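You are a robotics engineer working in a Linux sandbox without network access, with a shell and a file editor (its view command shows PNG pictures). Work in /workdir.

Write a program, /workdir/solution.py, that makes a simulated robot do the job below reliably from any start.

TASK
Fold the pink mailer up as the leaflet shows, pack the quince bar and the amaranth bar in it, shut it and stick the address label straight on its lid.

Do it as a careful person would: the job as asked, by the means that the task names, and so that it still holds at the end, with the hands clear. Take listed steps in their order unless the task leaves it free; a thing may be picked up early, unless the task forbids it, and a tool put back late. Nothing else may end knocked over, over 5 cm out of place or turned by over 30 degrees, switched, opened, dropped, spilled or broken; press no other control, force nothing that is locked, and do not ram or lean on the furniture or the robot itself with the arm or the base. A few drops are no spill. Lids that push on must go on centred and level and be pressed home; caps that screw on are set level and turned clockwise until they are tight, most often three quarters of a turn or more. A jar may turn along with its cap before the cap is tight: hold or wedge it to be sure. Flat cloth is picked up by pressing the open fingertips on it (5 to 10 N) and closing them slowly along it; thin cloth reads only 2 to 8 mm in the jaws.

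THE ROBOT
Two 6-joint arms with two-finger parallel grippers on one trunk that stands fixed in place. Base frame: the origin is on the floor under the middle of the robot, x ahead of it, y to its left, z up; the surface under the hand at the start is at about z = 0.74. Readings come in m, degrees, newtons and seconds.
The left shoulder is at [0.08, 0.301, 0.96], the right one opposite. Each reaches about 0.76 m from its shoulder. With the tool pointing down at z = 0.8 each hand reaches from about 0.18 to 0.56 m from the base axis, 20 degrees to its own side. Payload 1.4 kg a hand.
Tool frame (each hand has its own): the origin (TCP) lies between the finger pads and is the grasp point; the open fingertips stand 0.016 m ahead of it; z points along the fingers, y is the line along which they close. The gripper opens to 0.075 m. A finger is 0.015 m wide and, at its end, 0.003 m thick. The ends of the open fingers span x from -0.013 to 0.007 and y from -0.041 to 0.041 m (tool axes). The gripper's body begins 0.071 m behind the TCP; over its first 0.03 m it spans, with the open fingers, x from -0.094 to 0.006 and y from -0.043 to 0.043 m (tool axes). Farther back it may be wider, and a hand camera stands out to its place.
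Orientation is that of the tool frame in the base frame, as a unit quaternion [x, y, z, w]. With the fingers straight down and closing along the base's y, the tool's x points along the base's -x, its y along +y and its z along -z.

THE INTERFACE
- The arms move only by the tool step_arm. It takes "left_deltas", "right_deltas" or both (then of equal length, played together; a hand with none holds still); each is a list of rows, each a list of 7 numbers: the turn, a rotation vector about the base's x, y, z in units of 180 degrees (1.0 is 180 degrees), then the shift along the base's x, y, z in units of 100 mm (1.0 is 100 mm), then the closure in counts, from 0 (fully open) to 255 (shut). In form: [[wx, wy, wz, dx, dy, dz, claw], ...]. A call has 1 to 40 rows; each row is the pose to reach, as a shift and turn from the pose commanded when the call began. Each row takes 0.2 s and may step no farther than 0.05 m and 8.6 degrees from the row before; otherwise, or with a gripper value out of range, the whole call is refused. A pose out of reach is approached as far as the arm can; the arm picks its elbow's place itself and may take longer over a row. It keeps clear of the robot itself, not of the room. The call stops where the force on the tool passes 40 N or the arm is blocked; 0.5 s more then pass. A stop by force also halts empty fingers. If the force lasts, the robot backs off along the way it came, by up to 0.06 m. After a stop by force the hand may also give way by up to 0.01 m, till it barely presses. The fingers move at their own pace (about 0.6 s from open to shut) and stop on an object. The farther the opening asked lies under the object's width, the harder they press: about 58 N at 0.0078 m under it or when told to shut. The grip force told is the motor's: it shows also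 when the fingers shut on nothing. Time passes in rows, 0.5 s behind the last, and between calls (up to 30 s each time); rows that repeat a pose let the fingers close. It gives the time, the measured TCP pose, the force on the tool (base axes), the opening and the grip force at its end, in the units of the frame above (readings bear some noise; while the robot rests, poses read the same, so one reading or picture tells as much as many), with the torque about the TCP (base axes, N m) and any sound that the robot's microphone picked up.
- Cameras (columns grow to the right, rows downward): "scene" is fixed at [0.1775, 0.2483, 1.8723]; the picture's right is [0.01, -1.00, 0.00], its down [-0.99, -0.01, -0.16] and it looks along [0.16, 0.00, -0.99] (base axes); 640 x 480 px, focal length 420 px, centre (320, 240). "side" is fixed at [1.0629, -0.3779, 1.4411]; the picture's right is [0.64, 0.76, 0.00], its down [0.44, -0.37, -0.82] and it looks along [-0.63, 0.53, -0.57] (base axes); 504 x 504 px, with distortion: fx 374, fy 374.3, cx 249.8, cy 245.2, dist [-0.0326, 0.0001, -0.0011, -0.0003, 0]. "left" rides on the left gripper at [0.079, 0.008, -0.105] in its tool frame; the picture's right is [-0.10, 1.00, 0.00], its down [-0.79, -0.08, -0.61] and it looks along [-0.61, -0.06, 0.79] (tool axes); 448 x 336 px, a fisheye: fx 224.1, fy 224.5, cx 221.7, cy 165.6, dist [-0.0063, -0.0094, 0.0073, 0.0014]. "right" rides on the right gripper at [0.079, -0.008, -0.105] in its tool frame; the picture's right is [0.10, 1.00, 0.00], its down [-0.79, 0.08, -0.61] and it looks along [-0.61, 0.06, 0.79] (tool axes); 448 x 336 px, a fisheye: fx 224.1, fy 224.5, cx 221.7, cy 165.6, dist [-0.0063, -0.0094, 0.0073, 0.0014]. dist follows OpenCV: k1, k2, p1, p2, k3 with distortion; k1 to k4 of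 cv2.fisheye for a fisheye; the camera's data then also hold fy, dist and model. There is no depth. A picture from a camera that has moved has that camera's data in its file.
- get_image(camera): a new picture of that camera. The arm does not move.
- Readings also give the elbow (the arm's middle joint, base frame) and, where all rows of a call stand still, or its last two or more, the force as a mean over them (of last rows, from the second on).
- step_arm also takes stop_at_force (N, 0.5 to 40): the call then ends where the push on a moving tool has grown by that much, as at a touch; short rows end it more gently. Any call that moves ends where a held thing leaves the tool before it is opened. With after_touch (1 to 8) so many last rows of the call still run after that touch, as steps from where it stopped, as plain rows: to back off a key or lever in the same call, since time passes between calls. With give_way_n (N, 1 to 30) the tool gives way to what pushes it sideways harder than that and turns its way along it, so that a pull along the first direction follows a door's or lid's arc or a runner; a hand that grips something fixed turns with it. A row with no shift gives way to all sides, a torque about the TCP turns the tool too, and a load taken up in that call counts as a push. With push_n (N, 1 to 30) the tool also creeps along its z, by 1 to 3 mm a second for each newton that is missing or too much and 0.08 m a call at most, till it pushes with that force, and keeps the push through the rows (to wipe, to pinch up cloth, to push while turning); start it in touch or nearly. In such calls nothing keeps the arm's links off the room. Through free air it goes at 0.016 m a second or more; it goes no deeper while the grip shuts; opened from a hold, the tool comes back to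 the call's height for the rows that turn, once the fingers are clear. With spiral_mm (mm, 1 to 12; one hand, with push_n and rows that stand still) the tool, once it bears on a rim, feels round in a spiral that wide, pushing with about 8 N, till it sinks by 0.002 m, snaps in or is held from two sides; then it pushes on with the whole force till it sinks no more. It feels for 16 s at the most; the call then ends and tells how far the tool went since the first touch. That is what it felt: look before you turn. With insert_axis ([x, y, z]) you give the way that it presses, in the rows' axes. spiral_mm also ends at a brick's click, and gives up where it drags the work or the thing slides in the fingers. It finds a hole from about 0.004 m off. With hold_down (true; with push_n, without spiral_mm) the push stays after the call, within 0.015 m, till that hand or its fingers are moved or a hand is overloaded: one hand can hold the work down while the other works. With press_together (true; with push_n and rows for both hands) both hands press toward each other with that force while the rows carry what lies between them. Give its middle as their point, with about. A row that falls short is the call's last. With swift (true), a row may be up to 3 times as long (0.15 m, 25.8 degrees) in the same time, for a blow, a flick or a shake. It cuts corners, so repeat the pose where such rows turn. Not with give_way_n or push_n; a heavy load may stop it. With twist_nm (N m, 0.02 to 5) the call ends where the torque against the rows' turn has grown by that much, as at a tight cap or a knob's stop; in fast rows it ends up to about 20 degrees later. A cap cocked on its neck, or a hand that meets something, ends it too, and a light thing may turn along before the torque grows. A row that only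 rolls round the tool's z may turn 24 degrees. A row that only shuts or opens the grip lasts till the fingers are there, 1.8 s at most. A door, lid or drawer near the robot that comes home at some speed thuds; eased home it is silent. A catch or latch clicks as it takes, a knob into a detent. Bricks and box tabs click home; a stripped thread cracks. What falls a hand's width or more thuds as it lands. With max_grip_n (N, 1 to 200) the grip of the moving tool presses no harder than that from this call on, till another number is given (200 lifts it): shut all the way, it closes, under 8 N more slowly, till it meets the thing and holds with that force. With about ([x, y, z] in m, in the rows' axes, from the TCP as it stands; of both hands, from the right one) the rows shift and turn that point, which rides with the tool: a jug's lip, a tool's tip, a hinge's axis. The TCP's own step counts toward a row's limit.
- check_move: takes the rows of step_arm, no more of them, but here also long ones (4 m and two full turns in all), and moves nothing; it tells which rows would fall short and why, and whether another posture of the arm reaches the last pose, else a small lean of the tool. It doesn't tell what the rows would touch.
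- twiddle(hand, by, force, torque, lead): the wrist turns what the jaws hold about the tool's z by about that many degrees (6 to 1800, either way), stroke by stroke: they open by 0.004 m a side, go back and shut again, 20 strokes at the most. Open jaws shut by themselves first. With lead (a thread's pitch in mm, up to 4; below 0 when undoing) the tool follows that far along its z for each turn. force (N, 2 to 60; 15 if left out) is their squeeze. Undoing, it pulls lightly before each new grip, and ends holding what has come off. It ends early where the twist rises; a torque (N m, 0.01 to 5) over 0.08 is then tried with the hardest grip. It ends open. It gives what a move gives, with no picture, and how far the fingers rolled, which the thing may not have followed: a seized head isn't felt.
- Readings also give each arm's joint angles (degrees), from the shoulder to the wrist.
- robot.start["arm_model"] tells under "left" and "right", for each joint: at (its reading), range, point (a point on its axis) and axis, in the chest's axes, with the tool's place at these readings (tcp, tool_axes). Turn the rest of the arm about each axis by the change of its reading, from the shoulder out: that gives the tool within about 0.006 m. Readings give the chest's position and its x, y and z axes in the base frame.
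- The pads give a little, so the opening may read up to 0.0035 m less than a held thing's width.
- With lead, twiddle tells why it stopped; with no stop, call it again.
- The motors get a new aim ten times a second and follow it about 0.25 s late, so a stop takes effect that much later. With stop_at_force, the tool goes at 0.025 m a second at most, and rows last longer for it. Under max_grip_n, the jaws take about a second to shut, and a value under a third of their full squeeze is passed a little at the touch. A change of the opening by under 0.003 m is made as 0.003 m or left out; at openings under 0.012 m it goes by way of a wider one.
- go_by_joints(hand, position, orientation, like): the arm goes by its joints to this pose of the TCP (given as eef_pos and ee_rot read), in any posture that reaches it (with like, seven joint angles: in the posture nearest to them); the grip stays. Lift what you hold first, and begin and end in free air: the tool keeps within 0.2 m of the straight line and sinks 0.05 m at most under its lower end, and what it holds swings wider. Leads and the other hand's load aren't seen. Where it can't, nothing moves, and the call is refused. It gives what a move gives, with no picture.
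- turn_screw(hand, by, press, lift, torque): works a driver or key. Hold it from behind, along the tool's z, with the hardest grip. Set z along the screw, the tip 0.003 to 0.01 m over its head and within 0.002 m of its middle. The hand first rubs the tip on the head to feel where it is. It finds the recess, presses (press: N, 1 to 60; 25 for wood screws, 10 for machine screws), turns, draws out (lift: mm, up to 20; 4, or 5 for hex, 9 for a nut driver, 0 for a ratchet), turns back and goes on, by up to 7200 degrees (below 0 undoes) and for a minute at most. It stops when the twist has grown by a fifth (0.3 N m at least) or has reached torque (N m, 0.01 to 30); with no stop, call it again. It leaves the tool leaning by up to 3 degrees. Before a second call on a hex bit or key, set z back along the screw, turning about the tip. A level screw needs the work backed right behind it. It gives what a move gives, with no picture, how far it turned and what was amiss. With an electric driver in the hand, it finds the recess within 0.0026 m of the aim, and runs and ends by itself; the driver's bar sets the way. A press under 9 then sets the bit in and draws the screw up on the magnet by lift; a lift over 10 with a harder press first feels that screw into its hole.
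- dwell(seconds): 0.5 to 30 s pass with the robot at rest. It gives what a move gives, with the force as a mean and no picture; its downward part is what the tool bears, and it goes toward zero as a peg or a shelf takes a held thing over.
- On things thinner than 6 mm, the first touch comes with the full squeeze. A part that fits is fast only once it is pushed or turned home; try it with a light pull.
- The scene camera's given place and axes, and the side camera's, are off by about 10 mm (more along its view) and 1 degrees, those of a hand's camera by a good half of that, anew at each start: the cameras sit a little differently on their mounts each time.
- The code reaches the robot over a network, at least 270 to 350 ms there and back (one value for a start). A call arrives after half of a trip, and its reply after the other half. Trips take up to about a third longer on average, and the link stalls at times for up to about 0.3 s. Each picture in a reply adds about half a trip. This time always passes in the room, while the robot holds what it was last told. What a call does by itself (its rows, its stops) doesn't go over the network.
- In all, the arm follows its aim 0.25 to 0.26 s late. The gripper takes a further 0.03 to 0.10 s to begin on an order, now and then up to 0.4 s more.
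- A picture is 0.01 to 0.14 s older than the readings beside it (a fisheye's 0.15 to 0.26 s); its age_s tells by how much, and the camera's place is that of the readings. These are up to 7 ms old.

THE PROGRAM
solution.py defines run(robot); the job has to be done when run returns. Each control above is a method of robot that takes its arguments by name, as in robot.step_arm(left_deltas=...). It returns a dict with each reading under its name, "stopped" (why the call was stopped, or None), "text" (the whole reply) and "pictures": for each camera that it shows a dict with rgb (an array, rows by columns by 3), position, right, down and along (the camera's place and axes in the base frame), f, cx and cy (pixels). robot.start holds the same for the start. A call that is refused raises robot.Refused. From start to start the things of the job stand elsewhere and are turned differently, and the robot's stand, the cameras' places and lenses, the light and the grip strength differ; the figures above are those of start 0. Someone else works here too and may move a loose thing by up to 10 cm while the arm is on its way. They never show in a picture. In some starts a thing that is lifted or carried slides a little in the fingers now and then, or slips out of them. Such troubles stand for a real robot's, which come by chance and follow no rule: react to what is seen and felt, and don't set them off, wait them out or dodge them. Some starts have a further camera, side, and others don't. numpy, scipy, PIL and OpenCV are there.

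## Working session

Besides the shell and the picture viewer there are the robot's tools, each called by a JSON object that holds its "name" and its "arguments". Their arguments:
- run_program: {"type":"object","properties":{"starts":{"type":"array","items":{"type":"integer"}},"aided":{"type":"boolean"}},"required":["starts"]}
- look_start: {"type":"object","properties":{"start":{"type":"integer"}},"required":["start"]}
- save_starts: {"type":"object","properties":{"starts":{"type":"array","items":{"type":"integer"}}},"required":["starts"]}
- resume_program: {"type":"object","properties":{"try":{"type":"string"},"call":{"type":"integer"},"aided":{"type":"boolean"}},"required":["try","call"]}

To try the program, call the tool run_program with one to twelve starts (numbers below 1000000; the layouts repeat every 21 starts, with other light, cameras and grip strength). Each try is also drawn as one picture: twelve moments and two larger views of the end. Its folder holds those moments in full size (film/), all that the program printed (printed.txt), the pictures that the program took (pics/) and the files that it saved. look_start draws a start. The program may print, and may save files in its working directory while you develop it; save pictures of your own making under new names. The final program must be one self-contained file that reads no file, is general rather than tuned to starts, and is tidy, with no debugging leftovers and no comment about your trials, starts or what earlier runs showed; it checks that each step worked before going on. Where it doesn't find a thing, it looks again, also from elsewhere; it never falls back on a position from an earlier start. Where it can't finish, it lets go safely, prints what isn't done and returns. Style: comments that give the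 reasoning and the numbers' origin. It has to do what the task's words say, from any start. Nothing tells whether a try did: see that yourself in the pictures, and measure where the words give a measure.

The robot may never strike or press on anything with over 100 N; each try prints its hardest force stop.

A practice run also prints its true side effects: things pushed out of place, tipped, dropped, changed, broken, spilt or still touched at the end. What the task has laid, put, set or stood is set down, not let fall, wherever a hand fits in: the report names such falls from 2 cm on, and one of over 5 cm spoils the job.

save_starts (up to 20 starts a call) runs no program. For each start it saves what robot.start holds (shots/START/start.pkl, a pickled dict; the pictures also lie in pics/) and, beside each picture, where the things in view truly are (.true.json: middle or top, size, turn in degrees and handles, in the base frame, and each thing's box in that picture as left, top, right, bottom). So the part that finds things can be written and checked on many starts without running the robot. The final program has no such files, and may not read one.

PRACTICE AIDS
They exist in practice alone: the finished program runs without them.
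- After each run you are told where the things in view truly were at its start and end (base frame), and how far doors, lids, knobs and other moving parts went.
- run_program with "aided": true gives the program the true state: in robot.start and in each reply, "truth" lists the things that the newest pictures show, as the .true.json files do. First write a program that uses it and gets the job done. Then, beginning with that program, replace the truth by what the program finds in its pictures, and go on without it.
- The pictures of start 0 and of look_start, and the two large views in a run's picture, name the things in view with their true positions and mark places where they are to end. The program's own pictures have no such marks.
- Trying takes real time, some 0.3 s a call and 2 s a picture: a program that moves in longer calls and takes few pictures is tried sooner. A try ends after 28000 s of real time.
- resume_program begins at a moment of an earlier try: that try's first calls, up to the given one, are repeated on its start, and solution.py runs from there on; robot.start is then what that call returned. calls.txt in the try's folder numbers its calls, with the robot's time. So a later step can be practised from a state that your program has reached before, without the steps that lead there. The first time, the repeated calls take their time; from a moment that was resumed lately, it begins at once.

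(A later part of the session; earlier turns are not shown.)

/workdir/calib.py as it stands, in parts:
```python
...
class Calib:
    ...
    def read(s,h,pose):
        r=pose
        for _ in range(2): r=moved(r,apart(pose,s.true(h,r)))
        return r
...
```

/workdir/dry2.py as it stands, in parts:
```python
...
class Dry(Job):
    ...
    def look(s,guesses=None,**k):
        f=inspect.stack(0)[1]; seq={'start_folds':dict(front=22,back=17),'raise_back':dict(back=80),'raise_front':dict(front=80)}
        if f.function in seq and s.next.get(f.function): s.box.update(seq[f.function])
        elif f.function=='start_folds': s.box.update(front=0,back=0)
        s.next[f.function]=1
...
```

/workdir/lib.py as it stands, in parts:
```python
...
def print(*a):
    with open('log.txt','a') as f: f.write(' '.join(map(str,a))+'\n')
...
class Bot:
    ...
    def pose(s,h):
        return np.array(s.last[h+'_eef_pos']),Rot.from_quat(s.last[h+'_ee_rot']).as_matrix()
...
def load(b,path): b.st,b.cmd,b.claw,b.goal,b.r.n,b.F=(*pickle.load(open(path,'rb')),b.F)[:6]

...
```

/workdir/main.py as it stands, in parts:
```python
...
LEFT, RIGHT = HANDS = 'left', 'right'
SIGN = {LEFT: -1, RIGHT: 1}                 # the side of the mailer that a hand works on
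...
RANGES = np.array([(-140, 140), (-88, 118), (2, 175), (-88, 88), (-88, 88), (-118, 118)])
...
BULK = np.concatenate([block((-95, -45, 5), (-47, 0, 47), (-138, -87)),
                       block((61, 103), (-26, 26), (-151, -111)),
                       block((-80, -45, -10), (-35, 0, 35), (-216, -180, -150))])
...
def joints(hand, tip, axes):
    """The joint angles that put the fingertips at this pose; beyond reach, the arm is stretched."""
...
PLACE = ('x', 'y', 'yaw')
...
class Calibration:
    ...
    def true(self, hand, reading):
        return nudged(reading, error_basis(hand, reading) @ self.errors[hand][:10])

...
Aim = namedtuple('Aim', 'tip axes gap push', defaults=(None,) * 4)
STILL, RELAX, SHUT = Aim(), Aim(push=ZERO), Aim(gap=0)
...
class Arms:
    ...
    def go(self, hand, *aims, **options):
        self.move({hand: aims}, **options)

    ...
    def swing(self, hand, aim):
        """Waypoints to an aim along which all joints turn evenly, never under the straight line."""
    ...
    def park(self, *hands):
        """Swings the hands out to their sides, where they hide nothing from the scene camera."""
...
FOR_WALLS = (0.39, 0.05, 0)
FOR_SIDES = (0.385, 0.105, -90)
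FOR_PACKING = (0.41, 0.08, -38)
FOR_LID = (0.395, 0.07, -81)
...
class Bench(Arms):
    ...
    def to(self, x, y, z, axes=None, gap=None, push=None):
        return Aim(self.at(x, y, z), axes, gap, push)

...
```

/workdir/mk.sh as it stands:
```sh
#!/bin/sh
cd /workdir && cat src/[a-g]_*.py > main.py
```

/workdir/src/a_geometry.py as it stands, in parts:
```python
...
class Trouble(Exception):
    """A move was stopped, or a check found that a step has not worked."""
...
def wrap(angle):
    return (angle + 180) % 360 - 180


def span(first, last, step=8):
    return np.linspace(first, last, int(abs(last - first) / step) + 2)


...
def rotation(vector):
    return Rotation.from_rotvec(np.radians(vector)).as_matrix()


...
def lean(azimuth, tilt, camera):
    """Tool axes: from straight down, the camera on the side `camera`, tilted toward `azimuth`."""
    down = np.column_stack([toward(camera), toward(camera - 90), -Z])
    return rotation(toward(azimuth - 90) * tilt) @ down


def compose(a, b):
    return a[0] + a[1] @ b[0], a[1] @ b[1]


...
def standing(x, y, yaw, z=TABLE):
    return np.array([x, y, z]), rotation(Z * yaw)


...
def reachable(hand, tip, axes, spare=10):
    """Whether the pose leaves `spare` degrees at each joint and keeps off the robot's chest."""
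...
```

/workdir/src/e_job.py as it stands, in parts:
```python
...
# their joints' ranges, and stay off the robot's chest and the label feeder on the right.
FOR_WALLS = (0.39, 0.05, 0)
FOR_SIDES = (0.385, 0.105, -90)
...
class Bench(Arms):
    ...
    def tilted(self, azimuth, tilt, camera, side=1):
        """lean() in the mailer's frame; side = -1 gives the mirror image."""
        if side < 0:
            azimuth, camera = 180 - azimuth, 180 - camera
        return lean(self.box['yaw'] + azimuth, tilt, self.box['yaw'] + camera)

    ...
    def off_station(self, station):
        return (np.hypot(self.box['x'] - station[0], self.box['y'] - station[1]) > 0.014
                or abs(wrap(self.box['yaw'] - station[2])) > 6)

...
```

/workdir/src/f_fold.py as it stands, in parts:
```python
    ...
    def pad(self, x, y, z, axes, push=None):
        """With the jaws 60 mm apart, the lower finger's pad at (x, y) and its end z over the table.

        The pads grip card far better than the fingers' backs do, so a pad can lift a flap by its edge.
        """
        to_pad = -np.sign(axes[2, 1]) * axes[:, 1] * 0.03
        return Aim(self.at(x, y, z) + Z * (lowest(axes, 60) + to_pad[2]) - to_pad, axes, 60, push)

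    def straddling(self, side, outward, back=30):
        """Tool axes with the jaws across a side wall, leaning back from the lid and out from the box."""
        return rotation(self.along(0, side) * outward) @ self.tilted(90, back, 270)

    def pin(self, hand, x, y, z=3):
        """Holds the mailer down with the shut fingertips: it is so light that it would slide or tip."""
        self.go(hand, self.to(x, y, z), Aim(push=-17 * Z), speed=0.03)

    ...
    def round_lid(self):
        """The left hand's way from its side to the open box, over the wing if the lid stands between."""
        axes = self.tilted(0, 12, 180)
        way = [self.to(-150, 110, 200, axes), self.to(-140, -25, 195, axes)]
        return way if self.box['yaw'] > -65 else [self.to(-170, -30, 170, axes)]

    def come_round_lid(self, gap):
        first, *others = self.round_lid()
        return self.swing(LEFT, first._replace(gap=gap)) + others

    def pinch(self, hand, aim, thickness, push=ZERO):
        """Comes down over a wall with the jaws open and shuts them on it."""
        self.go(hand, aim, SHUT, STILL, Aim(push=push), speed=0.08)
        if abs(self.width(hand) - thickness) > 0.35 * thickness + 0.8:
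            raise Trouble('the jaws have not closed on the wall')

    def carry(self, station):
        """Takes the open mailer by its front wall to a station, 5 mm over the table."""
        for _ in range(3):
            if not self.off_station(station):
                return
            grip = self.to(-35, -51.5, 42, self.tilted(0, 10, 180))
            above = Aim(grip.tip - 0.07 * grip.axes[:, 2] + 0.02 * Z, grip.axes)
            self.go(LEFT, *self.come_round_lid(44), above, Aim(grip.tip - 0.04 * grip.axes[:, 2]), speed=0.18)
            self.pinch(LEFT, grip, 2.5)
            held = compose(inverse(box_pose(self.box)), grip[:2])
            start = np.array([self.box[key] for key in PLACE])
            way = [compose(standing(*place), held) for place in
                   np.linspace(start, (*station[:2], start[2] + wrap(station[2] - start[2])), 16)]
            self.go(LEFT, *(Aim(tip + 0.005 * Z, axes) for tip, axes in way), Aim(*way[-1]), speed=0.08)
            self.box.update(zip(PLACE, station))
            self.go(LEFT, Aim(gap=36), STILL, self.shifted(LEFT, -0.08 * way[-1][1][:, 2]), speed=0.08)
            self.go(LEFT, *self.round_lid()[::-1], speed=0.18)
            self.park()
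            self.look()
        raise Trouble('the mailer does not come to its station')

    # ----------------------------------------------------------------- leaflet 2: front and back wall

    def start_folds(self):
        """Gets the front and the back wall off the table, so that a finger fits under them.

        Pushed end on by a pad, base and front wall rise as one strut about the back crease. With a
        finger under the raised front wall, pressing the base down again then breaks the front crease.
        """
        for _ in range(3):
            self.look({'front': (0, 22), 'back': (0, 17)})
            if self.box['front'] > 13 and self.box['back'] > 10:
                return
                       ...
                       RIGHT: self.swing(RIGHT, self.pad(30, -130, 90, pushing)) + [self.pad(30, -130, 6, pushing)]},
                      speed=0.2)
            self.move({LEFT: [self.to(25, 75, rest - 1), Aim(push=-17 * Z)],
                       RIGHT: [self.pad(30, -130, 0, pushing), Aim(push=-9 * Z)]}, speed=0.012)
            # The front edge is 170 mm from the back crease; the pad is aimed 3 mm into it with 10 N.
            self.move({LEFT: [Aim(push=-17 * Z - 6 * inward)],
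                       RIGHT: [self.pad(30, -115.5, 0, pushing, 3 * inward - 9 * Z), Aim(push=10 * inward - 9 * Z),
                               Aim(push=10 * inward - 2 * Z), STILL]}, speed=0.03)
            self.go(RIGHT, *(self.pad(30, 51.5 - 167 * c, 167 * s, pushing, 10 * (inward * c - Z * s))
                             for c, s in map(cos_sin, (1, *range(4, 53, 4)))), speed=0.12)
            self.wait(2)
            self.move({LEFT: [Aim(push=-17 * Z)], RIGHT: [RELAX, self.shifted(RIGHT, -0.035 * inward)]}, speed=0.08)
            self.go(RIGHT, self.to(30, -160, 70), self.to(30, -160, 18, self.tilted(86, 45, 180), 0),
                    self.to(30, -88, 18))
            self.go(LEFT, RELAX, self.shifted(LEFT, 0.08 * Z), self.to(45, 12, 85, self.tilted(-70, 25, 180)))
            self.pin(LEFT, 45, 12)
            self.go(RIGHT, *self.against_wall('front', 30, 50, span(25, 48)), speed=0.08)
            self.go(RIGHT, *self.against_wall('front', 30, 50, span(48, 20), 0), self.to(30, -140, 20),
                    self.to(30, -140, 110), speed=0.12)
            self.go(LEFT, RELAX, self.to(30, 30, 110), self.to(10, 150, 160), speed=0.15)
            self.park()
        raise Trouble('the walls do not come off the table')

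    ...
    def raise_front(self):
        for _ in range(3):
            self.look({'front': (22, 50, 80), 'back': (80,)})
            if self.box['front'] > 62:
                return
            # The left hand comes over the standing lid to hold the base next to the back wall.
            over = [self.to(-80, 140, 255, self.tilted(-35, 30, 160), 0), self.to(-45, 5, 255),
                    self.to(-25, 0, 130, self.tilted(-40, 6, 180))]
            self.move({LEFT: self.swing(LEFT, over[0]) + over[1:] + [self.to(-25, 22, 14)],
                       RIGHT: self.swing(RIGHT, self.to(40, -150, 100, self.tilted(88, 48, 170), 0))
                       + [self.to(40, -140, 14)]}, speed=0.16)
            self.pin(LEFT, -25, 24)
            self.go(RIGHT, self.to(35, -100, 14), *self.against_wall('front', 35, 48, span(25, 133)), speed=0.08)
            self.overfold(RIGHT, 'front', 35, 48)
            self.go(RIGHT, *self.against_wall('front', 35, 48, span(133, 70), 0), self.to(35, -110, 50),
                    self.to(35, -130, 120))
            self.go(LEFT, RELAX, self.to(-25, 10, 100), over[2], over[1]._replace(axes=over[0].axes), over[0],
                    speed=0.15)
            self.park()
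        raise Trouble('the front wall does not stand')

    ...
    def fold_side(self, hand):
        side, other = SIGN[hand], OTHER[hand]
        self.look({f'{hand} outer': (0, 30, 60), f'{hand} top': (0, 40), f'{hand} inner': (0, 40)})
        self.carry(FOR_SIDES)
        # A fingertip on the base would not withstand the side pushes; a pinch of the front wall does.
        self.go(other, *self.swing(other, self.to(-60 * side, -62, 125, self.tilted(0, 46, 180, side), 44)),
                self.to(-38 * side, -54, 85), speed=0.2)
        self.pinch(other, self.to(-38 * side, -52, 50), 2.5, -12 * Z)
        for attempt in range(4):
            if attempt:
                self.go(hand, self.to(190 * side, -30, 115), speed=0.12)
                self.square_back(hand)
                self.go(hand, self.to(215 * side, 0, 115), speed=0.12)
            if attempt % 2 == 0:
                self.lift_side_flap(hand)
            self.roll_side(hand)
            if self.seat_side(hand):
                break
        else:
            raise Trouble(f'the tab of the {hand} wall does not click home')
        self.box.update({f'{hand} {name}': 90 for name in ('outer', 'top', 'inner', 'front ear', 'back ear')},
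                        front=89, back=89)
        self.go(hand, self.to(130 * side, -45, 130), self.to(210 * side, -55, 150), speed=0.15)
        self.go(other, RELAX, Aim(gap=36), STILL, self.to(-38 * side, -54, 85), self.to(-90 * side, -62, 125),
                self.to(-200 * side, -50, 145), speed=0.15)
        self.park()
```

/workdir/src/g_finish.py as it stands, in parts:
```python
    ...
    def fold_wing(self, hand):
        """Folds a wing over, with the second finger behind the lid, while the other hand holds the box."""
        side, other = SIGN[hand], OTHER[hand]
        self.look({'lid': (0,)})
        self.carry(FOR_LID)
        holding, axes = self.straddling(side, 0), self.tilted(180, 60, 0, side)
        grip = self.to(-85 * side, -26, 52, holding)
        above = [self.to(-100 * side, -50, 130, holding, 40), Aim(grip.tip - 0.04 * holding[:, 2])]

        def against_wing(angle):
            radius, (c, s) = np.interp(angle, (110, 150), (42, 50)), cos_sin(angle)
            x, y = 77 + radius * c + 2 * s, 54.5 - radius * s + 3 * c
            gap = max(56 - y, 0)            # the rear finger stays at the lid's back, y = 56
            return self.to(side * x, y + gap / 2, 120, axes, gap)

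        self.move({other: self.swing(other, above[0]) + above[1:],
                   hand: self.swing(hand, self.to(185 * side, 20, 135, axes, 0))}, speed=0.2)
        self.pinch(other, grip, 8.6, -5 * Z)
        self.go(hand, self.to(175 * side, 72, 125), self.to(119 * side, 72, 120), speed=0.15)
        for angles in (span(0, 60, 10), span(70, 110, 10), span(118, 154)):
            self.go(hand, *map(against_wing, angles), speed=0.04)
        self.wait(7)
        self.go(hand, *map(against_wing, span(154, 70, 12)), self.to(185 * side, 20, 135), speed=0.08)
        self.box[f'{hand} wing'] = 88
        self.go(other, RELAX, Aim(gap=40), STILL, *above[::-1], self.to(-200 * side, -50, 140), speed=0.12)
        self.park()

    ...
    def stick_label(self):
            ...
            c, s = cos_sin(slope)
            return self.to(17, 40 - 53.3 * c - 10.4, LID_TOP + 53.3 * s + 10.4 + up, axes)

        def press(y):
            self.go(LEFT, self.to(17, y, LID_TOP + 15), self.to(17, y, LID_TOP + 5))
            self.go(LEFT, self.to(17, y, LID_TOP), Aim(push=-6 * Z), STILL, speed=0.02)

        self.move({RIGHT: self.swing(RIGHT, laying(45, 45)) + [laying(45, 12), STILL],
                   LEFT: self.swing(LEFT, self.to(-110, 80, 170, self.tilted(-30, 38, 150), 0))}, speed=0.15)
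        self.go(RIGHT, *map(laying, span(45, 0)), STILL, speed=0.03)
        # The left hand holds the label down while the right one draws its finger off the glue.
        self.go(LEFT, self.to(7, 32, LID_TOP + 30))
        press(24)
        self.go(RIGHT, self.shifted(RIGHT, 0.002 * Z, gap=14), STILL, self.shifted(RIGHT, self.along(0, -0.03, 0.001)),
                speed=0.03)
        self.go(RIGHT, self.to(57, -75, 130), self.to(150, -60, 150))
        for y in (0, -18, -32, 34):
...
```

```bash
cd /workdir && ./mk.sh && time python dry2.py 2>&1 | cut -c1-220
```

```text
  start_folds:1153 {'r margin': (2, 3)} 7
  start_folds:1154 {'r feeder': (0, (10, 0))} 16
  start_folds:1159 {'r feeder': (0, (6, 0))} 12
  pin:1072 {'r table': (6, 7)} 8
  raise_front:1202 {'l lid': (-1, 32), 'r feeder': (0, (32, 0))} 33
  pin:1072 {'l lid': (-1, 7)} 8
  raise_front:1206 {'r feeder': (0, (0, 0))} 19
  raise_front:1208 {'r feeder': (9, (12, 0))} 17
  raise_front:1210 {'l lid': (-1, 4)} 22
  carry:1119 {'l wingL': (-1, 12), 'l lid': (-1, 14)} 17
  pin:1072 {'l front': (-1, 6)} 8
  turn_in_ears:1241 {'r feeder': (10, (2, 0))} 6
  turn_in_ears:1243 {'r wingR': (-1, 14)} 15
  turn_in_ears:1245 {'r wingR': (-1, 0)} 10
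  pin:1072 {'r fearR': (-1, 6)} 8
  turn_in_ears:1243 {'l wingL': (1, 14)} 15
  turn_in_ears:1245 {'l wingL': (0, 0)} 10
  square_back:1254 {'l wingL': (0, 8)} 9
  square_back:1256 {'l wingL': (2, 2)} 4
  square_back:1257 {'l wingL': (1, 0)} 9
  fold_ears:1278 {'r front': (-1, 0)} 16
  fold_side:1374 {'l margin': (-1, 15)} 16
  pinch:1102 {'l tuck': (0, 2)} 8
  carry:1119 {'l tuck': (-1, 4), 'l lid': (0, 16)} 17
  pack:1390 {'l lid': (3, 2)} 9
  pack:1390 {'l lid': (3, 2)} 8
  carry:1119 {'l wingL': (-1, 16)} 17
  fold_wing:1415 {'l slab': (170, 25)} 26
  fold_wing:1420 {'r tuck': (-1, 4)} 6
  fold_wing:1422 {'r tuck': (-1, 0)} 15
  pinch:1102 {'r wingR': (2, 4)} 9
  fold_wing:1420 {'l tuck': (-1, 4)} 6
  fold_wing:1422 {'l tuck': (-1, 0)} 15
  fold_wing:1424 {'r wingR': (2, 2)} 15
  shut_lid:1470 {'l tuck': (-1, 6), 'l lid': (-1, 8)} 9
  shut_lid:1470 {'l lid': (-1, 4)} 5
  shut_lid:1473 {'l tuck': (-1, 6), 'l wingL': (-1, 2), 'l lid': (-1, 4)} 24
  shut_lid:1483 {'l tuck': (-1, 22)} 23
  shut_lid:1493 {'l tuck': (0, 4)} 6
  park:731 shut_lid {'l wingL': (-1, 2)} 22
  stick_label:1583 {'l margin': (2, 26)} 27
time 780.4999999999993
real	0m10.773s
user	0m10.920s
sys	0m0.048s
```

```bash
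cd /workdir && python - <<'E'
import json,numpy as np
for k in range(21):
    T=json.load(open(f'shots/{k}/pics/000_scene.true.json')); T=T if isinstance(T,list) else T.get('things',T); T={t['name']:t for t in T}
    if k==0:
        for n,t in T.items(): print(n,{a:b for a,b in t.items() if a not in('name','box')})
    f=lambda n: (np.round(T[n]['centre'][:2],2).tolist(),round(T[n]['yaw'])) if n in T else None
    print(k,f('pink mailer'),f('quince bar'),f('amaranth bar'),f('address label'))
E
```

```text
pink mailer {'centre': [0.494, 0.119, 0.741], 'size': [0.176, 0.103, 0.003], 'yaw': 63.0, 'tilt': 0, 'foot_top_z': [0.74, 0.743]}
quince bar {'centre': [0.501, 0.56, 0.75], 'size': [0.085, 0.046, 0.02], 'yaw': 117.0, 'tilt': 0, 'foot_top_z': [0.74, 0.76]}
pink mailer inside {'top': [0.49, 0.121, 0.743], 'size': [0.132, 0.076], 'yaw': 63.0}
amaranth bar {'centre': [0.365, 0.464, 0.749], 'size': [0.085, 0.046, 0.018], 'yaw': -1.0, 'tilt': 0, 'foot_top_z': [0.74, 0.758]}
address label {'centre': [0.411, -0.248, 0.815], 'size': [0.056, 0.08, 0.0], 'yaw': -89.0, 'tilt': 0, 'foot_top_z': [0.815, 0.816]}
pink mailer left back ear {'centre': [0.37, 0.062, 0.741], 'handles': [[0.366, 0.045, 0.741]], 'moves': 'turns', 'axis': [-0.89, 0.45, 0.0], 'pivot': [0.378, 0.083, 0.741], 'now': 0.0, 'shut_open': [90.0, 0.0]}
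pink mailer right lid wing {'centre': [0.39, 0.287, 0.741], 'handles': [[0.393, 0.314, 0.741]], 'moves': 'turns', 'axis': [0.89, -0.45, 0.0], 'pivot': [0.379, 0.264, 0.741], 'now': 0.0, 'shut_open': [90.0, 0.0]}
pink mailer left lid wing {'centre': [0.297, 0.105, 0.741], 'handles': [[0.277, 0.087, 0.741]], 'moves': 'turns', 'axis': [-0.89, 0.45, 0.0], 'pivot': [0.309, 0.127, 0.741], 'now': 0.0, 'shut_open': [90.0, 0.0]}
pink mailer left inner wall {'centre': [0.404, -0.055, 0.741], 'handles': [[0.392, -0.078, 0.741]], 'moves': 'turns', 'axis': [-0.89, 0.45, 0.0], 'pivot': [0.419, -0.026, 0.741], 'now': -0.0, 'shut_open': [90.0, 0.0]}
pink mailer left wall top {'centre': [0.421, -0.023, 0.741], 'moves': 'turns', 'axis': [-0.89, 0.45, 0.0], 'pivot': [0.422, -0.02, 0.741], 'now': -0.0, 'shut_open': [90.0, 0.0]}
pink mailer tuck flap {'centre': [0.271, 0.233, 0.741], 'handles': [[0.251, 0.243, 0.741]], 'moves': 'turns', 'axis': [0.45, 0.89, 0.0], 'pivot': [0.298, 0.219, 0.741], 'now': -0.0, 'shut_open': [90.0, 0.0]}
pink mailer lid {'centre': [0.343, 0.197, 0.741], 'moves': 'turns', 'axis': [0.45, 0.89, 0.0], 'pivot': [0.387, 0.174, 0.741], 'now': -0.0, 'shut_open': [90.0, 0.0]}
pink mailer left outer wall {'centre': [0.438, 0.01, 0.741], 'moves': 'turns', 'axis': [-0.89, 0.45, 0.0], 'pivot': [0.453, 0.041, 0.741], 'now': -0.0, 'shut_open': [90.0, 0.0]}
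pink mailer right back ear {'centre': [0.468, 0.254, 0.741], 'handles': [[0.479, 0.267, 0.741]], 'moves': 'turns', 'axis': [0.89, -0.45, 0.0], 'pivot': [0.455, 0.234, 0.741], 'now': 0.0, 'shut_open': [90.0, 0.0]}
pink mailer back wall {'centre': [0.417, 0.158, 0.741], 'moves': 'turns', 'axis': [0.45, 0.89, 0.0], 'pivot': [0.448, 0.143, 0.741], 'now': -0.0, 'shut_open': [90.0, 0.0]}
pink mailer left front ear {'centre': [0.519, -0.015, 0.741], 'handles': [[0.508, -0.028, 0.741]], 'moves': 'turns', 'axis': [-0.89, 0.45, 0.0], 'pivot': [0.532, 0.005, 0.741], 'now': -0.0, 'shut_open': [90.0, 0.0]}
0 ([0.49, 0.12], 63) ([0.5, 0.56], 117) ([0.36, 0.46], -1) ([0.41, -0.25], -89)
1 ([0.46, -0.03], -83) ([0.44, 0.37], -72) ([0.63, 0.42], -158) ([0.47, -0.41], -58)
2 ([0.38, -0.02], -68) ([0.35, 0.32], 17) ([0.54, 0.26], -116) ([0.46, -0.3], -123)
3 ([0.48, -0.02], -112) ([0.34, 0.35], 28) ([0.33, 0.18], 139) ([0.4, -0.39], -86)
4 ([0.44, 0.02], 142) ([0.43, 0.3], -56) ([0.33, 0.41], 65) ([0.48, -0.34], -63)
5 ([0.48, 0.07], 89) ([0.47, 0.35], 98) ([0.6, 0.29], 46) ([0.4, -0.39], -105)
6 ([0.47, 0.0], -137) ([0.38, 0.22], -33) ([0.59, 0.4], -8) ([0.43, -0.38], -67)
7 ([0.41, -0.05], 112) ([0.32, 0.28], -74) ([0.5, 0.16], 127) ([0.38, -0.41], -90)
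8 ([0.45, 0.02], -25) ([0.4, 0.31], 22) ([0.55, 0.48], 68) ([0.39, -0.36], -79)
9 ([0.37, 0.11], -71) ([0.36, 0.4], -94) ([0.47, 0.44], 123) ([0.38, -0.34], -96)
10 ([0.5, -0.11], 1) ([0.44, 0.29], -122) ([0.42, 0.42], 52) ([0.31, -0.32], -105)
11 ([0.52, 0.07], 158) ([0.48, 0.25], -13) ([0.57, 0.33], 91) ([0.46, -0.37], -104)
12 ([0.46, 0.15], 165) ([0.26, 0.41], -26) ([0.57, 0.44], 79) ([0.32, -0.26], -90)
13 ([0.49, -0.0], -180) ([0.56, 0.18], 86) ([0.49, 0.31], 176) ([0.42, -0.44], -100)
14 ([0.49, 0.08], 170) ([0.36, 0.34], 52) ([0.49, 0.36], -22) ([0.37, -0.31], -90)
15 ([0.44, -0.04], 15) ([0.46, 0.38], -76) ([0.33, 0.3], -16) ([0.32, -0.32], -84)
16 ([0.47, -0.16], 44) ([0.6, 0.41], 10) ([0.43, 0.16], -62) ([0.53, -0.43], -102)
17 ([0.5, -0.01], 136) ([0.67, 0.2], 145) ([0.6, 0.36], 78) ([0.46, -0.4], -80)
18 ([0.44, -0.07], -82) ([0.34, 0.39], 37) ([0.5, 0.32], -98) ([0.39, -0.4], -126)
19 ([0.45, 0.0], -63) ([0.58, 0.26], 10) ([0.54, 0.38], 137) ([0.42, -0.31], -117)
20 ([0.33, 0.01], -102) ([0.28, 0.29], 5) ([0.5, 0.31], 135) ([0.47, -0.39], -121)
```

```bash
cd /workdir && python - <<'E'
import re
p='src/f_fold.py'; s=open(p).read()
s=s.replace("""self.to(30, -160, 70), self.to(30, -160, 18, self.tilted(86, 45, 180), 0),""","""self.to(30, -135, 70), self.to(30, -135, 18, self.tilted(86, 45, 180), 0),""")
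s=s.replace("""span(48, 20), 0), self.to(30, -140, 20),
                    self.to(30, -140, 110), speed=0.12)""","""span(48, 20), 0), self.to(30, -132, 20),
                    self.to(30, -135, 110), speed=0.12)""")
s=s.replace("""self.to(40, -150, 100, self.tilted(88, 48, 170), 0))
                       + [self.to(40, -140, 14)]}""","""self.to(40, -135, 100, self.tilted(88, 46, 170), 0))
                       + [self.to(40, -132, 14)]}""")
open(p,'w').write(s)
E
./mk.sh; for d in "0 0.02 0" "0 0.035 0" "0 0.02 -8" "0 0.02 8"; do echo $d; python dry2.py $d 2>&1 | grep -E "start_folds|raise_|pin:|overfold" | cut -c1-220; done; sed -n '/^def hand_points/,/^def /p' shape.py
```

```text
0 0.02 0
  start_folds:1150 {'r margin': (1, 13)} 14
  start_folds:1153 {'r margin': (-99, 3)} 7
  start_folds:1154 {'r feeder': (0, (10, 0))} 14
  pin:1072 {'r table': (4, 7)} 8
  raise_front:1202 {'l lid': (-1, 34), 'r feeder': (0, (34, 0))} 35
  pin:1072 {'l lid': (-1, 7)} 8
  raise_front:1206 {'r feeder': (0, (0, 0))} 19
  raise_front:1210 {'l lid': (-1, 2)} 22
  pin:1072 {'l front': (-1, 6)} 8
  pin:1072 {'r fearR': (-1, 6)} 8
0 0.035 0
  start_folds:1150 {'r margin': (1, 13)} 14
  start_folds:1153 {'r margin': (-99, 3)} 7
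  start_folds:1154 {'r feeder': (10, (10, 0))} 14
  pin:1072 {'r table': (3, 7)} 8
  raise_back:1189 {'r table': (8, 0)} 12
  raise_front:1202 {'l lid': (-1, 34), 'r feeder': (0, (34, 0))} 35
  pin:1072 {'l lid': (-1, 7)} 8
  raise_front:1206 {'r feeder': (10, (0, 0))} 19
  raise_front:1210 {'l lid': (-1, 2)} 22
  pin:1072 {'l front': (-1, 6)} 8
  pin:1072 {'r fearR': (-1, 6)} 8
0 0.02 -8
  start_folds:1153 {'r margin': (2, 3)} 7
  start_folds:1154 {'r feeder': (0, (10, 0))} 14
  start_folds:1159 {'r feeder': (5, (6, 0))} 12
  pin:1072 {'r table': (1, 7)} 8
  raise_back:1189 {'r table': (6, 0)} 12
  raise_front:1202 {'l lid': (-1, 34), 'r feeder': (0, (34, 0))} 35
  pin:1072 {'l lid': (-1, 7)} 8
  raise_front:1206 {'r feeder': (0, (0, 0))} 19
  raise_front:1210 {'l lid': (-1, 2)} 22
  pin:1072 {'l front': (-1, 6)} 8
  pin:1072 {'r fearR': (-1, 6)} 8
0 0.02 8
  start_folds:1150 {'r margin': (0, 13)} 14
  start_folds:1153 {'r margin': (-99, 3)} 7
  start_folds:1154 {'r feeder': (3, (10, 0))} 14
  raise_back:1172 {'l slab': (170, 10)} 37
  pin:1072 {'r table': (7, 7)} 8
  raise_front:1202 {'l lid': (-1, 34), 'r feeder': (0, (34, 0))} 35
  pin:1072 {'l lid': (-1, 6)} 8
  raise_front:1206 {'r feeder': (10, (0, 0))} 19
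  raise_front:1210 {'l lid': (-1, 4)} 22
  pin:1072 {'l front': (-1, 6)} 8
  pin:1072 {'r fearR': (-1, 6)} 8
def hand_points(p,R,opening):
    f=FINGER+[0,opening/2,0]
    return np.concatenate([f,f*[1,-1,1],BODY])@R.T+p
def arm_points(hand,p,R):
```

```bash
cd /workdir && python - <<'E'
p='src/f_fold.py'; s=open(p).read()
s=s.replace("self.tilted(86, 45, 180)","self.tilted(86, 40, 180)").replace("self.tilted(88, 46, 170)","self.tilted(88, 41, 175)")
s=s.replace("""            self.go(RIGHT, *(self.pad(30, 51.5 - 167 * c, 167 * s, pushing, 10 * (inward * c - Z * s))
                             for c, s in map(cos_sin, (1, *range(4, 53, 4)))), speed=0.12)
""","""            # On the way up, the hand leans about the pad's normal to stay within the wrist's range.
            self.go(RIGHT, *(self.pad(30, 51.5 - 167 * c, 167 * s, rotation(-18 * s * inward) @ pushing,
                                      10 * (inward * c - Z * s))
                             for c, s in map(cos_sin, (1, *range(4, 53, 4)))), speed=0.12)
""")
open(p,'w').write(s)
p='src/e_job.py'; s=open(p).read()
s=s.replace("FOR_WALLS = (0.39, 0.05, 0)","FOR_WALLS = (0.385, 0.08, 0)")
open(p,'w').write(s)
E
./mk.sh; for d in "0 0 0" "0.012 0.01 5" "-0.012 -0.01 -5" "-0.012 0.01 5" "0.012 -0.01 -5"; do echo $d; python dry2.py $d 2>&1 | grep -E "start_folds|raise_|overfold" | cut -c1-220; done
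```

```text
0 0 0
  raise_front:1204 {'l lid': (-1, 34), 'r feeder': (7, (34, 0))} 35
  overfold:1083 {'hands': (27, 1)} 2
  raise_front:1212 {'l lid': (-1, 2)} 22
0.012 0.01 5
  raise_front:1204 {'l lid': (-1, 36)} 37
  raise_front:1208 {'hands': (24, 18)} 19
  overfold:1083 {'hands': (24, 0)} 2
  raise_front:1210 {'hands': (25, 0)} 17
  raise_front:1212 {'l lid': (-1, 2)} 22
-0.012 -0.01 -5
  start_folds:1156 {'r feeder': (5, (10, 0))} 14
  raise_back:1191 {'r table': (8, 0)} 12
  raise_front:1204 {'l lid': (-1, 34), 'r feeder': (0, (34, 0))} 35
  raise_front:1208 {'r feeder': (3, (0, 0))} 19
  raise_front:1212 {'l lid': (-1, 2)} 22
-0.012 0.01 5
  raise_front:1204 {'l lid': (-1, 36)} 37
  raise_front:1208 {'hands': (24, 18)} 19
  overfold:1083 {'hands': (23, 0)} 2
  raise_front:1210 {'hands': (24, 0)} 17
  raise_front:1212 {'l lid': (-1, 2)} 22
0.012 -0.01 -5
  start_folds:1156 {'r feeder': (5, (10, 0))} 14
  raise_back:1191 {'r table': (7, 0)} 12
  raise_front:1204 {'l lid': (-1, 34), 'r feeder': (0, (34, 0))} 35
  raise_front:1208 {'r feeder': (3, (0, 0))} 19
  overfold:1083 {'hands': (27, 1)} 2
  raise_front:1212 {'l lid': (-1, 2)} 22
```

```bash
cd /workdir && grep -n "def front_wall" -A32 steps.py | cut -c1-200 | head -60; grep -n "^def \|    def " steps.py | cut -c1-100 | head -60
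```

```text
4:def heading(h,p): return np.degrees(np.arctan2(p[1]-0.3*SIDE[h],p[0]-0.06))
5:def natural(h,p,least=0,need=12):
11:def low(R,opening=0):
14:def park(b,*hands,up=0.06):
18:def swing(b,h,p,R,claw=None):
26:def nook(pose,i,gap):
29:def blank_path(st,goal):
34:def cage_stroke(b,goal,edge=0.26):
49:    def wp(h,pose,gap,z):
57:def hold(b,h,p,R,depth=6):
60:def resync(b,poses):
63:def arc(hinge,n,r,A,off=(0,0)):
66:def W(b,pts): return [(b.B(*p),) for p in pts]
67:def claw_of(mm): return int(round(255*(1-mm/75)))
68:def pad(R,opening):
71:def edge_lift(b,h,hinge,n,L,R,opening=0,top=45,pre=14,probe=False):
81:def angle(b,name):
84:def hold(b,h,p,R,N=20):
87:def probe(b,h,hinge,n,L,R,opening,N,name,A=(4,8,12),down=5,pic=None):
99:def strut(b,h,hinge,n,L,R,opening,N,A,down=7,v=0.03,back=0.6,wait=0,then=()):
113:def unhold(b,h,up=0.05): b.mv(**{h:[(None,None,None,O),(b.goal[h][0]+Z*up,)]},v=0.08)
115:def face(H,n,r,a,off=4.5):
118:def normal(b,n,a): c,s=sc(a); return b.V(*(-np.array(n)*s),c)
119:def sweep(b,H,n,r,A,N=4,R=None): return [(b.B(*face(H,n,r,a)),R,None,normal(b,n,a)*N) for a in A
120:def felt(b,h,H,n):
123:def span(a,b,step=8): return np.linspace(a,b,int(abs(b-a)/step)+2)
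124:def overfold(b,h,H,n,r,top,dwell=7):
129:def on(st,name,x,y,off=4.5):
132:def mir(s,a,t,c): return (a,t,c) if s>0 else (180-a,t,180-c)
133:def carry(b,h,goal,x=-35,cam=180):
142:def upright(b,s,lam,back=30): return rot(b.V(0,s,0),lam)@b.RB(90,back,270)
143:def brace(b,s,**other):
147:def unbrace(b,s): b.mv(**{HANDS[s<0]:[(None,None,None,O),(b.B(-55*s,-50,130),)]},v=0.15)
148:def ears(b,s):
152:        def wp(a,off=4.5,N=3):
161:def walls(b):
186:def square(b,s,front=True):
196:def side(b,s):
198:    def lead(x,z,lam,w,F=(0,0)): return (B(x+w/2*sc(lam)[0],y,z-w/2*sc(lam)[1]),upright(b,s,lam)
199:    def wp(beta,r,lam,w,N=4):
211:def seat(b,s):
224:def shut(st,S): st.update({'outer'+S:90,'top'+S:90,'inner'+S:90,'fear'+S:90,'bear'+S:90,'front':
225:def clear(b,**kw):
227:def slide(b,h,goal):
232:def pack(b,c,yaw,floor,thick):
241:def tri(b,tag,s=1):
243:def clamp(b,s,**other):
248:def unclamp(b,s):
251:def wing(b,s):
253:    def wp(a,rear=56,z=120):
261:def lidpt(lam,r,tau=None,off=4.5):
266:def lid(b):
268:    def P(lam,r,N=1):
270:    def T(lam,tau,N,r=52,off=4.5):
280:    def E(y,z,lean,N): return (B(X0,y,z),rot(b.V(1,0,0),lean)@b.RB(0,30,180),255,b.V(0,N,0))
284:    def V(p,q,N=0):
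286:    def VV(lam,tau,N,up=0,r=40): return V(lidpt(lam,r,tau,1.5+up)[0],lidpt(lam,99.5-r,None,1.5+u
299:def padpt(b,s,x,z,F=None,y=-30):
302:def crease(b,s):
310:def rise(b,s):
```

```bash
cd /workdir && sed -n '161,185p;225,231p' steps.py | cut -c1-260
```

```text
def walls(b):
    B=b.B
    hold(b,'left',B(25,75,3),b.RB(-75,25,180),17); b.say('hold')
    strut(b,'right',(30,51.5),(0,-1),167,b.RB(90,6,180),60,10,[(1,*range(4,53,4))],v=.12,down=9,wait=2)
    b.mv(right=[(B(30,-160,70),),(B(30,-160,18),b.RB(86,45,180),255),(B(30,-88,18),)],v=0.1); b.say('prop')
    unhold(b,'left',0.08)
    b.mv(left=[(B(45,12,85),b.RB(-70,25,180))]); b.mv(left=[(B(45,12,3),),(None,None,None,-Z*16)],v=0.04); b.say('base')
    F=((30,-51.5),(0,-1)); K=((0,51.5),(0,1))
    b.mv(right=sweep(b,*F,50,span(25,48)),v=0.08); b.say('front')
    b.mv(right=sweep(b,*F,50,span(48,20),0)+[(B(30,-140,20),),(B(30,-140,70),),(B(-40,-85,70),b.RB(80,47,170)),(B(-40,-36,14),)],v=0.12)
    b.mv(right=[(B(-40,-32,5),),(None,None,None,-Z*17)],v=0.03); b.say('held')
    b.mv(left=[(None,None,None,O),(B(30,50,110),),(B(10,150,160),),(B(0,320,140),b.RB(-55,62,205)),(B(0,300,45),b.RB(-68,66,195))],v=0.2)
    b.st.update(front=22,back=18); relook(b,('x','y','yaw','front','back'),'V')
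    b.mv(left=[(B(0,250,45),)]+[p for a,r in ((20,205),(28,195),(40,160),(52,135),(58,95),(64,52)) for p in sweep(b,*K,r,[a],200/r)],v=0.1); b.say('spiral')
    b.mv(left=sweep(b,*K,52,span(68,85))+sweep(b,*K,52,[92],R=b.RB(-76,55,192))+sweep(b,*K,52,[100],R=b.RB(-85,42,190))+sweep(b,*K,52,span(108,135)),v=0.08); b.say('back')
    overfold(b,'left',*K,52,138)
    b.mv(left=sweep(b,*K,52,span(135,100),0)+sweep(b,*K,52,[80],0,R=b.RB(-76,55,192))+[(B(10,130,45),),(B(10,160,80),)],v=0.1); b.say('off')
    b.st.update(back=78); unhold(b,'right',0.06); RH=b.RB(-40,6,180)
    b.mv(right=[(B(40,-150,70),b.RB(88,48,170)),(B(40,-150,14),)],left=[(B(-40,170,180),b.RB(-50,40,170)),(B(-60,110,255),b.RB(-35,30,160)),(B(-40,10,255),),(B(-25,0,130),RH),(B(-25,22,14),)],v=0.15)
    b.mv(left=[(B(-25,24,3),),(None,None,None,-Z*16)],v=0.03); b.say('held')
    F=((35,-51.5),(0,-1))
    b.mv(right=[(B(35,-100,14),)]+sweep(b,*F,48,span(25,133)),v=0.08); b.say('front')
    overfold(b,'right',*F,48,135)
    b.mv(right=sweep(b,*F,48,span(133,70),0)+[(B(35,-110,50),),(B(35,-130,90),)],v=0.1)
    unhold(b,'left',0.1); b.st.update(front=80); b.mv(left=[(B(-40,0,170),b.RB(-35,15,170)),(B(-50,0,255),b.RB(-35,30,160)),(B(-80,140,255),)],v=0.15); park(b,up=0)
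def clear(b,**kw):
    b.mv(**{h:[(b.B(s*abs(b.inB(b.goal[h][0])[0]),-45,130),None,None,O),(b.B(s*210,-55,150),)] for h,s in zip(HANDS,(-1,1))},v=0.15); park(b,up=0)
def slide(b,h,goal):
    """carry the box by the wall that hand h has pinched"""
    p,R=b.goal[h]; rel=compose(inverse(box_pose(b.st)),(p,R)); now=np.array([b.st[k] for k in ('x','y','yaw')]); d=np.array(goal)-now; d[2]=(d[2]+180)%360-180
    P=[compose(box_pose(dict(zip(('x','y','yaw'),now+d*t))),rel) for t in np.linspace(0,1,9)]
    b.mv(**{h:[(p+Z*0.004,R,None,O) for p,R in P]+[P[-1]]},v=0.08,w=30); b.st.update(zip(('x','y','yaw'),now+d)); b.say('carried',[h])
```

```bash
cd /workdir && python - <<'E'
p='src/f_fold.py'; s=open(p).read()
a=s.index("    def come_round_lid"); b=s.index("    def pinch(")
s=s[:a]+s[b:]
a=s.index("    def carry("); b=s.index("    # ----------------------------------------------------------------- leaflet 2")
s=s[:a]+'''    def carry(self, station):
        """Takes the open mailer by its front wall to a station, with a new grip where the wrist runs out."""
        for _ in range(5):
            if not self.off_station(station):
                return
            start = np.array([self.box[key] for key in PLACE])
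            places = np.linspace(start, (*station[:2], start[2] + wrap(station[2] - start[2])), 16)
            options = []
            # The right hand has the first choice, as the standing lid is not in its way.
            for hand, tilt, camera in itertools.product((RIGHT, LEFT), (10, 25, 0, 40), (0, 180)):
                held = np.array([0.02 * SIGN[hand], -0.0515, 0.045]), lean(90 + 90 * SIGN[hand], tilt, camera)
                way = list(itertools.takewhile(lambda pose: reachable(hand, *pose) and reachable(
                    hand, pose[0] + 0.07 * Z, pose[1], 4), (compose(standing(*place), held) for place in places)))
                options.append((len(way) / (1 if hand == RIGHT else 3), hand, way))
            _, hand, way = max(options, key=lambda option: option[0])
            if len(way) < 2:
                raise Trouble('the front wall is out of reach')
            (tip, axes), (last_tip, last_axes) = way[0], way[-1]
            entry = [Aim(tip + 0.07 * Z, axes, 44)]
            if hand == LEFT:
                entry = self.round_lid() + entry
            self.go(hand, *self.swing(hand, entry[0]), *entry[1:], Aim(tip - 0.035 * axes[:, 2]), speed=0.18)
            self.pinch(hand, Aim(tip), 2.5)
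            self.go(hand, *(Aim(tip + 0.005 * Z, axes) for tip, axes in way), Aim(last_tip), speed=0.08)
            self.box.update(zip(PLACE, places[len(way) - 1]))
            self.go(hand, Aim(gap=36), STILL, Aim(last_tip - 0.035 * last_axes[:, 2]), Aim(last_tip + 0.07 * Z),
                    *self.round_lid()[::-1] if hand == LEFT else [], speed=0.12)
            self.park()
            self.look()
        raise Trouble('the mailer does not come to its station')

'''+s[b:]
s=s.replace("""self.to(40, -135, 100, self.tilted(88, 41, 175), 0))
                       + [self.to(40, -132, 14)]}""","""self.to(40, -130, 100, self.tilted(88, 41, 175), 0))
                       + [self.to(40, -127, 14)]}""")
s=s.replace("self.to(30, -135, 70), self.to(30, -135, 18,","self.to(30, -132, 70), self.to(30, -130, 18,").replace("self.to(30, -132, 20)","self.to(30, -128, 20)")
s=s.replace("""self.to(-25, 0, 130, self.tilted(-40, 6, 180))]""","""self.to(-35, 0, 130, self.tilted(-5, 10, 180))]""").replace("self.to(-25, 22, 14)","self.to(-35, 20, 14)").replace("self.pin(LEFT, -25, 24)","self.pin(LEFT, -35, 22)").replace("self.to(-25, 10, 100), over[2]","self.to(-35, 10, 100), over[2]")
s=s.replace("""self.go(hand, self.to(130 * side, -45, 130), self.to(210 * side, -55, 150), speed=0.15)""","""self.go(hand, self.to(130 * side, -40, 130), self.to(190 * side, -35, 140, self.straddling(side, 15, 15)),
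                speed=0.15)""")
open(p,'w').write(s)
p='src/g_finish.py'; s=open(p).read()
s=s.replace("self.to(-100 * side, -50, 130, holding, 40)","self.to(-100 * side, -40, 130, holding, 40)").replace("self.to(-110, 80, 170, self.tilted(-30, 38, 150), 0)","self.to(-110, 65, 160, self.tilted(-30, 38, 150), 0)")
open(p,'w').write(s)
E
./mk.sh; for d in "0 0 0" ; do echo $d; python dry2.py $d 2>&1 | grep -vE "shut_lid|square_b" | cut -c1-220; done
```

```text
0 0 0
  pin:1072 {'r table': (3, 7)} 8
  raise_front:1210 {'l lid': (3, 34)} 35
  pin:1072 {'l lid': (-1, 7)} 8
  raise_front:1214 {'hands': (15, 17)} 18
  overfold:1083 {'hands': (18, 0)} 2
  raise_front:1216 {'hands': (16, 2)} 17
  raise_front:1218 {'l lid': (-1, 4)} 22
  carry:1125 {'l wingL': (-1, 8), 'l lid': (-1, 12), 'l tuck': (1, 14)} 17
  pin:1072 {'l front': (-1, 6)} 8
  turn_in_ears:1249 {'r feeder': (10, (2, 0))} 6
  turn_in_ears:1251 {'r wingR': (-1, 14)} 15
  turn_in_ears:1253 {'r wingR': (-1, 0)} 10
  pin:1072 {'r fearR': (-1, 6)} 8
  turn_in_ears:1251 {'l wingL': (1, 14)} 15
  turn_in_ears:1253 {'l wingL': (0, 0)} 10
  fold_ears:1286 {'r front': (-1, 0)} 16
  fold_side:1383 {'l margin': (-1, 15)} 16
  carry:1123 {'r tuck': (0, 26)} 34
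  carry:1125 {'r tuck': (-1, 16)} 17
  carry:1127 {'r tuck': (1, 2)} 7
  pack:1399 {'l lid': (3, 2)} 9
  pack:1399 {'l lid': (3, 2)} 8
  carry:1123 {'r tuck': (3, 11)} 12
  pinch:1098 {'r tuck': (1, 7)} 8
  carry:1125 {'r tuck': (1, 0)} 17
  park:731 carry {'r tuck': (1, 2)} 25
  fold_wing:1424 {'l slab': (170, 25)} 26
  fold_wing:1429 {'r tuck': (-1, 4)} 6
  fold_wing:1431 {'r tuck': (-1, 0)} 15
  pinch:1098 {'r wingR': (2, 4)} 9
  fold_wing:1429 {'l tuck': (-1, 4)} 6
  fold_wing:1431 {'l tuck': (-1, 0)} 15
  fold_wing:1433 {'r wingR': (2, 2)} 15
time 790.7999999999992
```

```bash
cd /workdir && sed -i 's/self.to(-35, 0, 130, self.tilted(-5, 10, 180))/self.to(-28, 0, 130, self.tilted(-40, 6, 180))/; s/self.to(-35, 20, 14)/self.to(-28, 22, 14)/; s/self.pin(LEFT, -35, 22)/self.pin(LEFT, -28, 24)/; s/self.to(-35, 10, 100), over/self.to(-28, 10, 100), over/' src/f_fold.py && ./mk.sh && cat > tmp/c1.py <<'E'
import sys; sys.path.insert(0,'/workdir')
from main import *
def marg(h,tip,axes):
    a=joints(h,tip,axes); m=np.r_[a-RANGES[:,0],RANGES[:,1]-a,a[2]-20]; b=BULK@axes.T+tip
    return f'{m.min():4.0f}j{m.argmin()%6}'+('S' if np.any((b[:,0]<.178)&(b[:,2]<.935)) else ' ')
for A,B in ((FOR_WALLS,FOR_SIDES),(FOR_SIDES,FOR_PACKING),(FOR_PACKING,FOR_LID)):
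  print(A,B)
  for tilt in (0,10,25):
    for cam in (0,180):
        held=np.array([.02,-.0515,.045]),lean(180,tilt,cam)
        W=[compose(standing(*p),held) for p in np.linspace(A,B,5)]
        print(tilt,cam,*[marg(RIGHT,*w) for w in W],'|',*[marg(RIGHT,w[0]+.07*Z,w[1]) for w in W])
E
python tmp/c1.py
```

```text
(0.385, 0.08, 0) (0.385, 0.105, -90)
0 0  -14j5    11j5    32j3    27j3    19j3  |  -14j5    11j5    19j3    13j3     2j3 
0 180   19j3    27j3    30j5     4j5   -23j5  |    1j3    14j3    20j3     4j5   -23j5 
10 0  -18j5     7j5    33j3    36j3    37j3  |  -18j5     7j5    20j3    23j3    24j3 
10 180   -6j0    18j3    33j3     7j5   -21j5  |  -11j3     4j3    20j3     7j5   -21j5 
25 0  -24j5    -0j5    27j5    49j3    60j3  |  -24j3    -1j3    19j3    36j3    47j3 
25 180  -13j3    -8j3    30j3    12j5   -19j5  |  -20j3   -15j3    19j3    12j5   -19j5 
(0.385, 0.105, -90) (0.41, 0.08, -38)
0 0   19j3    24j3    27j3    30j3    26j5  |    2j3     9j3    14j3    17j3    18j3 
0 180  -23j5    -7j5    10j5    26j5    29j3  |  -23j5    -7j5    10j5    19j3    15j3 
10 0   37j3    37j3    35j3    32j3    22j5  |   24j3    24j3    22j3    19j3    15j3 
10 180  -21j5    -4j5    13j5    30j5    25j3  |  -21j5    -4j5    13j5    21j3    12j3 
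25 0   60j3    54j3    45j3    32j5    15j5  |   47j3    41j3    32j3    21j3     8j3 
25 180  -19j5    -0j5    18j5    33j3    15j3  |  -19j5    -0j5    18j5    22j3     3j3 
(0.41, 0.08, -38) (0.395, 0.07, -81)
0 0   26j5    31j3    30j3    29j3    28j3  |   18j3    18j3    17j3    16j3    15j3 
0 180   29j3    29j5    17j5     4j5    -8j5  |   15j3    20j3    17j5     4j5    -8j5 
10 0   22j5    32j3    36j3    38j3    41j3  |   15j3    19j3    23j3    25j3    28j3 
10 180   25j3    33j3    21j5     8j5    -5j5  |   12j3    20j3    21j5     8j5    -5j5 
25 0   15j5    28j5    41j5    50j3    57j3  |    8j3    19j3    29j3    37j3    44j3 
25 180   15j3    31j3    26j5    13j5    -2j5  |    3j3    19j3    26j5    13j5    -2j5 
```

```bash
cd /workdir && cat shape.py | cut -c1-250
```

```text
import numpy as np
from kin import *
def _grid(xr,yr,zr,step):
    ax=[np.linspace(a,b,max(2,int(np.ceil((b-a)/step))+1)) for a,b in (xr,yr,zr)]
    g=np.stack(np.meshgrid(*ax,indexing='ij'),-1); inner=np.zeros(g.shape[:3],bool); inner[1:-1,1:-1,1:-1]=True
    return g[~inner]
def _tube(a,b,r,step):
    a,b=np.array(a,float),np.array(b,float); L=np.linalg.norm(b-a); F=frame(b-a,[.3,.5,.81])
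    t=np.linspace(0,2*np.pi,int(2*np.pi*r/step)+1)[:-1]; ring=np.c_[np.cos(t),np.sin(t),0*t]*r@F.T
    return np.concatenate([ring+a+(b-a)*k for k in np.linspace(0,1,int(L/step)+2)])
def _finger(step):
    P=[]
    for d in np.linspace(0,87,int(87/step)+1):
        for x in np.linspace(-5-0.8*d,7,int((12+.8*d)/step)+2): P+=[(x,0,16-d),(x,3+.25*d,16-d)]
    return np.array(P)/1000
STEP=6
FINGER=_finger(STEP)
BODY=np.concatenate([_grid((-94,6),(-43,43),(-101,-71),STEP*1.5),_grid((-85,-3),(-47,47),(-122,-101),STEP*1.5),_tube((-44,0,-101),(-44,0,-200),35,STEP*1.5),_grid((62,104),(-26,26),(-135,-95),STEP*1.5),_grid((0,62),(-12,12),(-135,-105),STEP*1.5)])/100
def hand_points(p,R,opening):
    f=FINGER+[0,opening/2,0]
    return np.concatenate([f,f*[1,-1,1],BODY])@R.T+p
def arm_points(hand,p,R):
    q=ik(hand,p,R); A,P,_,_=chain(hand,q)
    return np.concatenate([_tube(P[3],P[4],.038,.012),_tube(P[3]-A[3]*.04,P[3]+A[3]*.04,.036,.012),_tube(P[2],P[3],.04,.015),P[4]+_grid((-.031,.031),(-.031,.031),(0,.102),.012)@frame(A[4],A[3]).T,_tube(P[3],P[3]-A[3]*.065,.036,.012)])
from scipy.spatial import cKDTree
from model import PANELS,panel_poses,TABLE,CARD
import cv2
def _field(poly):
    poly=np.array(poly,float); o=poly.min(0)-100; size=(poly.max(0)-o+100).astype(int)
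    m=np.ones(size[::-1],np.uint8); cv2.fillPoly(m,[np.round(poly-o).astype(np.int32)],0)
    return o,cv2.distanceTransform(m,cv2.DIST_L2,5)
FIELDS={k:_field(v[3]) for k,v in PANELS.items()}
def panel_gaps(P,st):
    """mm from the nearest of the points to each panel"""
    out={}
    for k,(R,t) in panel_poses(st).items():
        q=(P-t)@R*1000; o,D=FIELDS[k]; i=np.clip(np.round(q[:,:2]-o).astype(int),0,np.array(D.shape[::-1])-1)
        out[k]=np.hypot(D[i[:,1],i[:,0]],q[:,2]).min()-1.5
    return out
def gap(A,B): return cKDTree(A).query(B)[0].min()*1000
```

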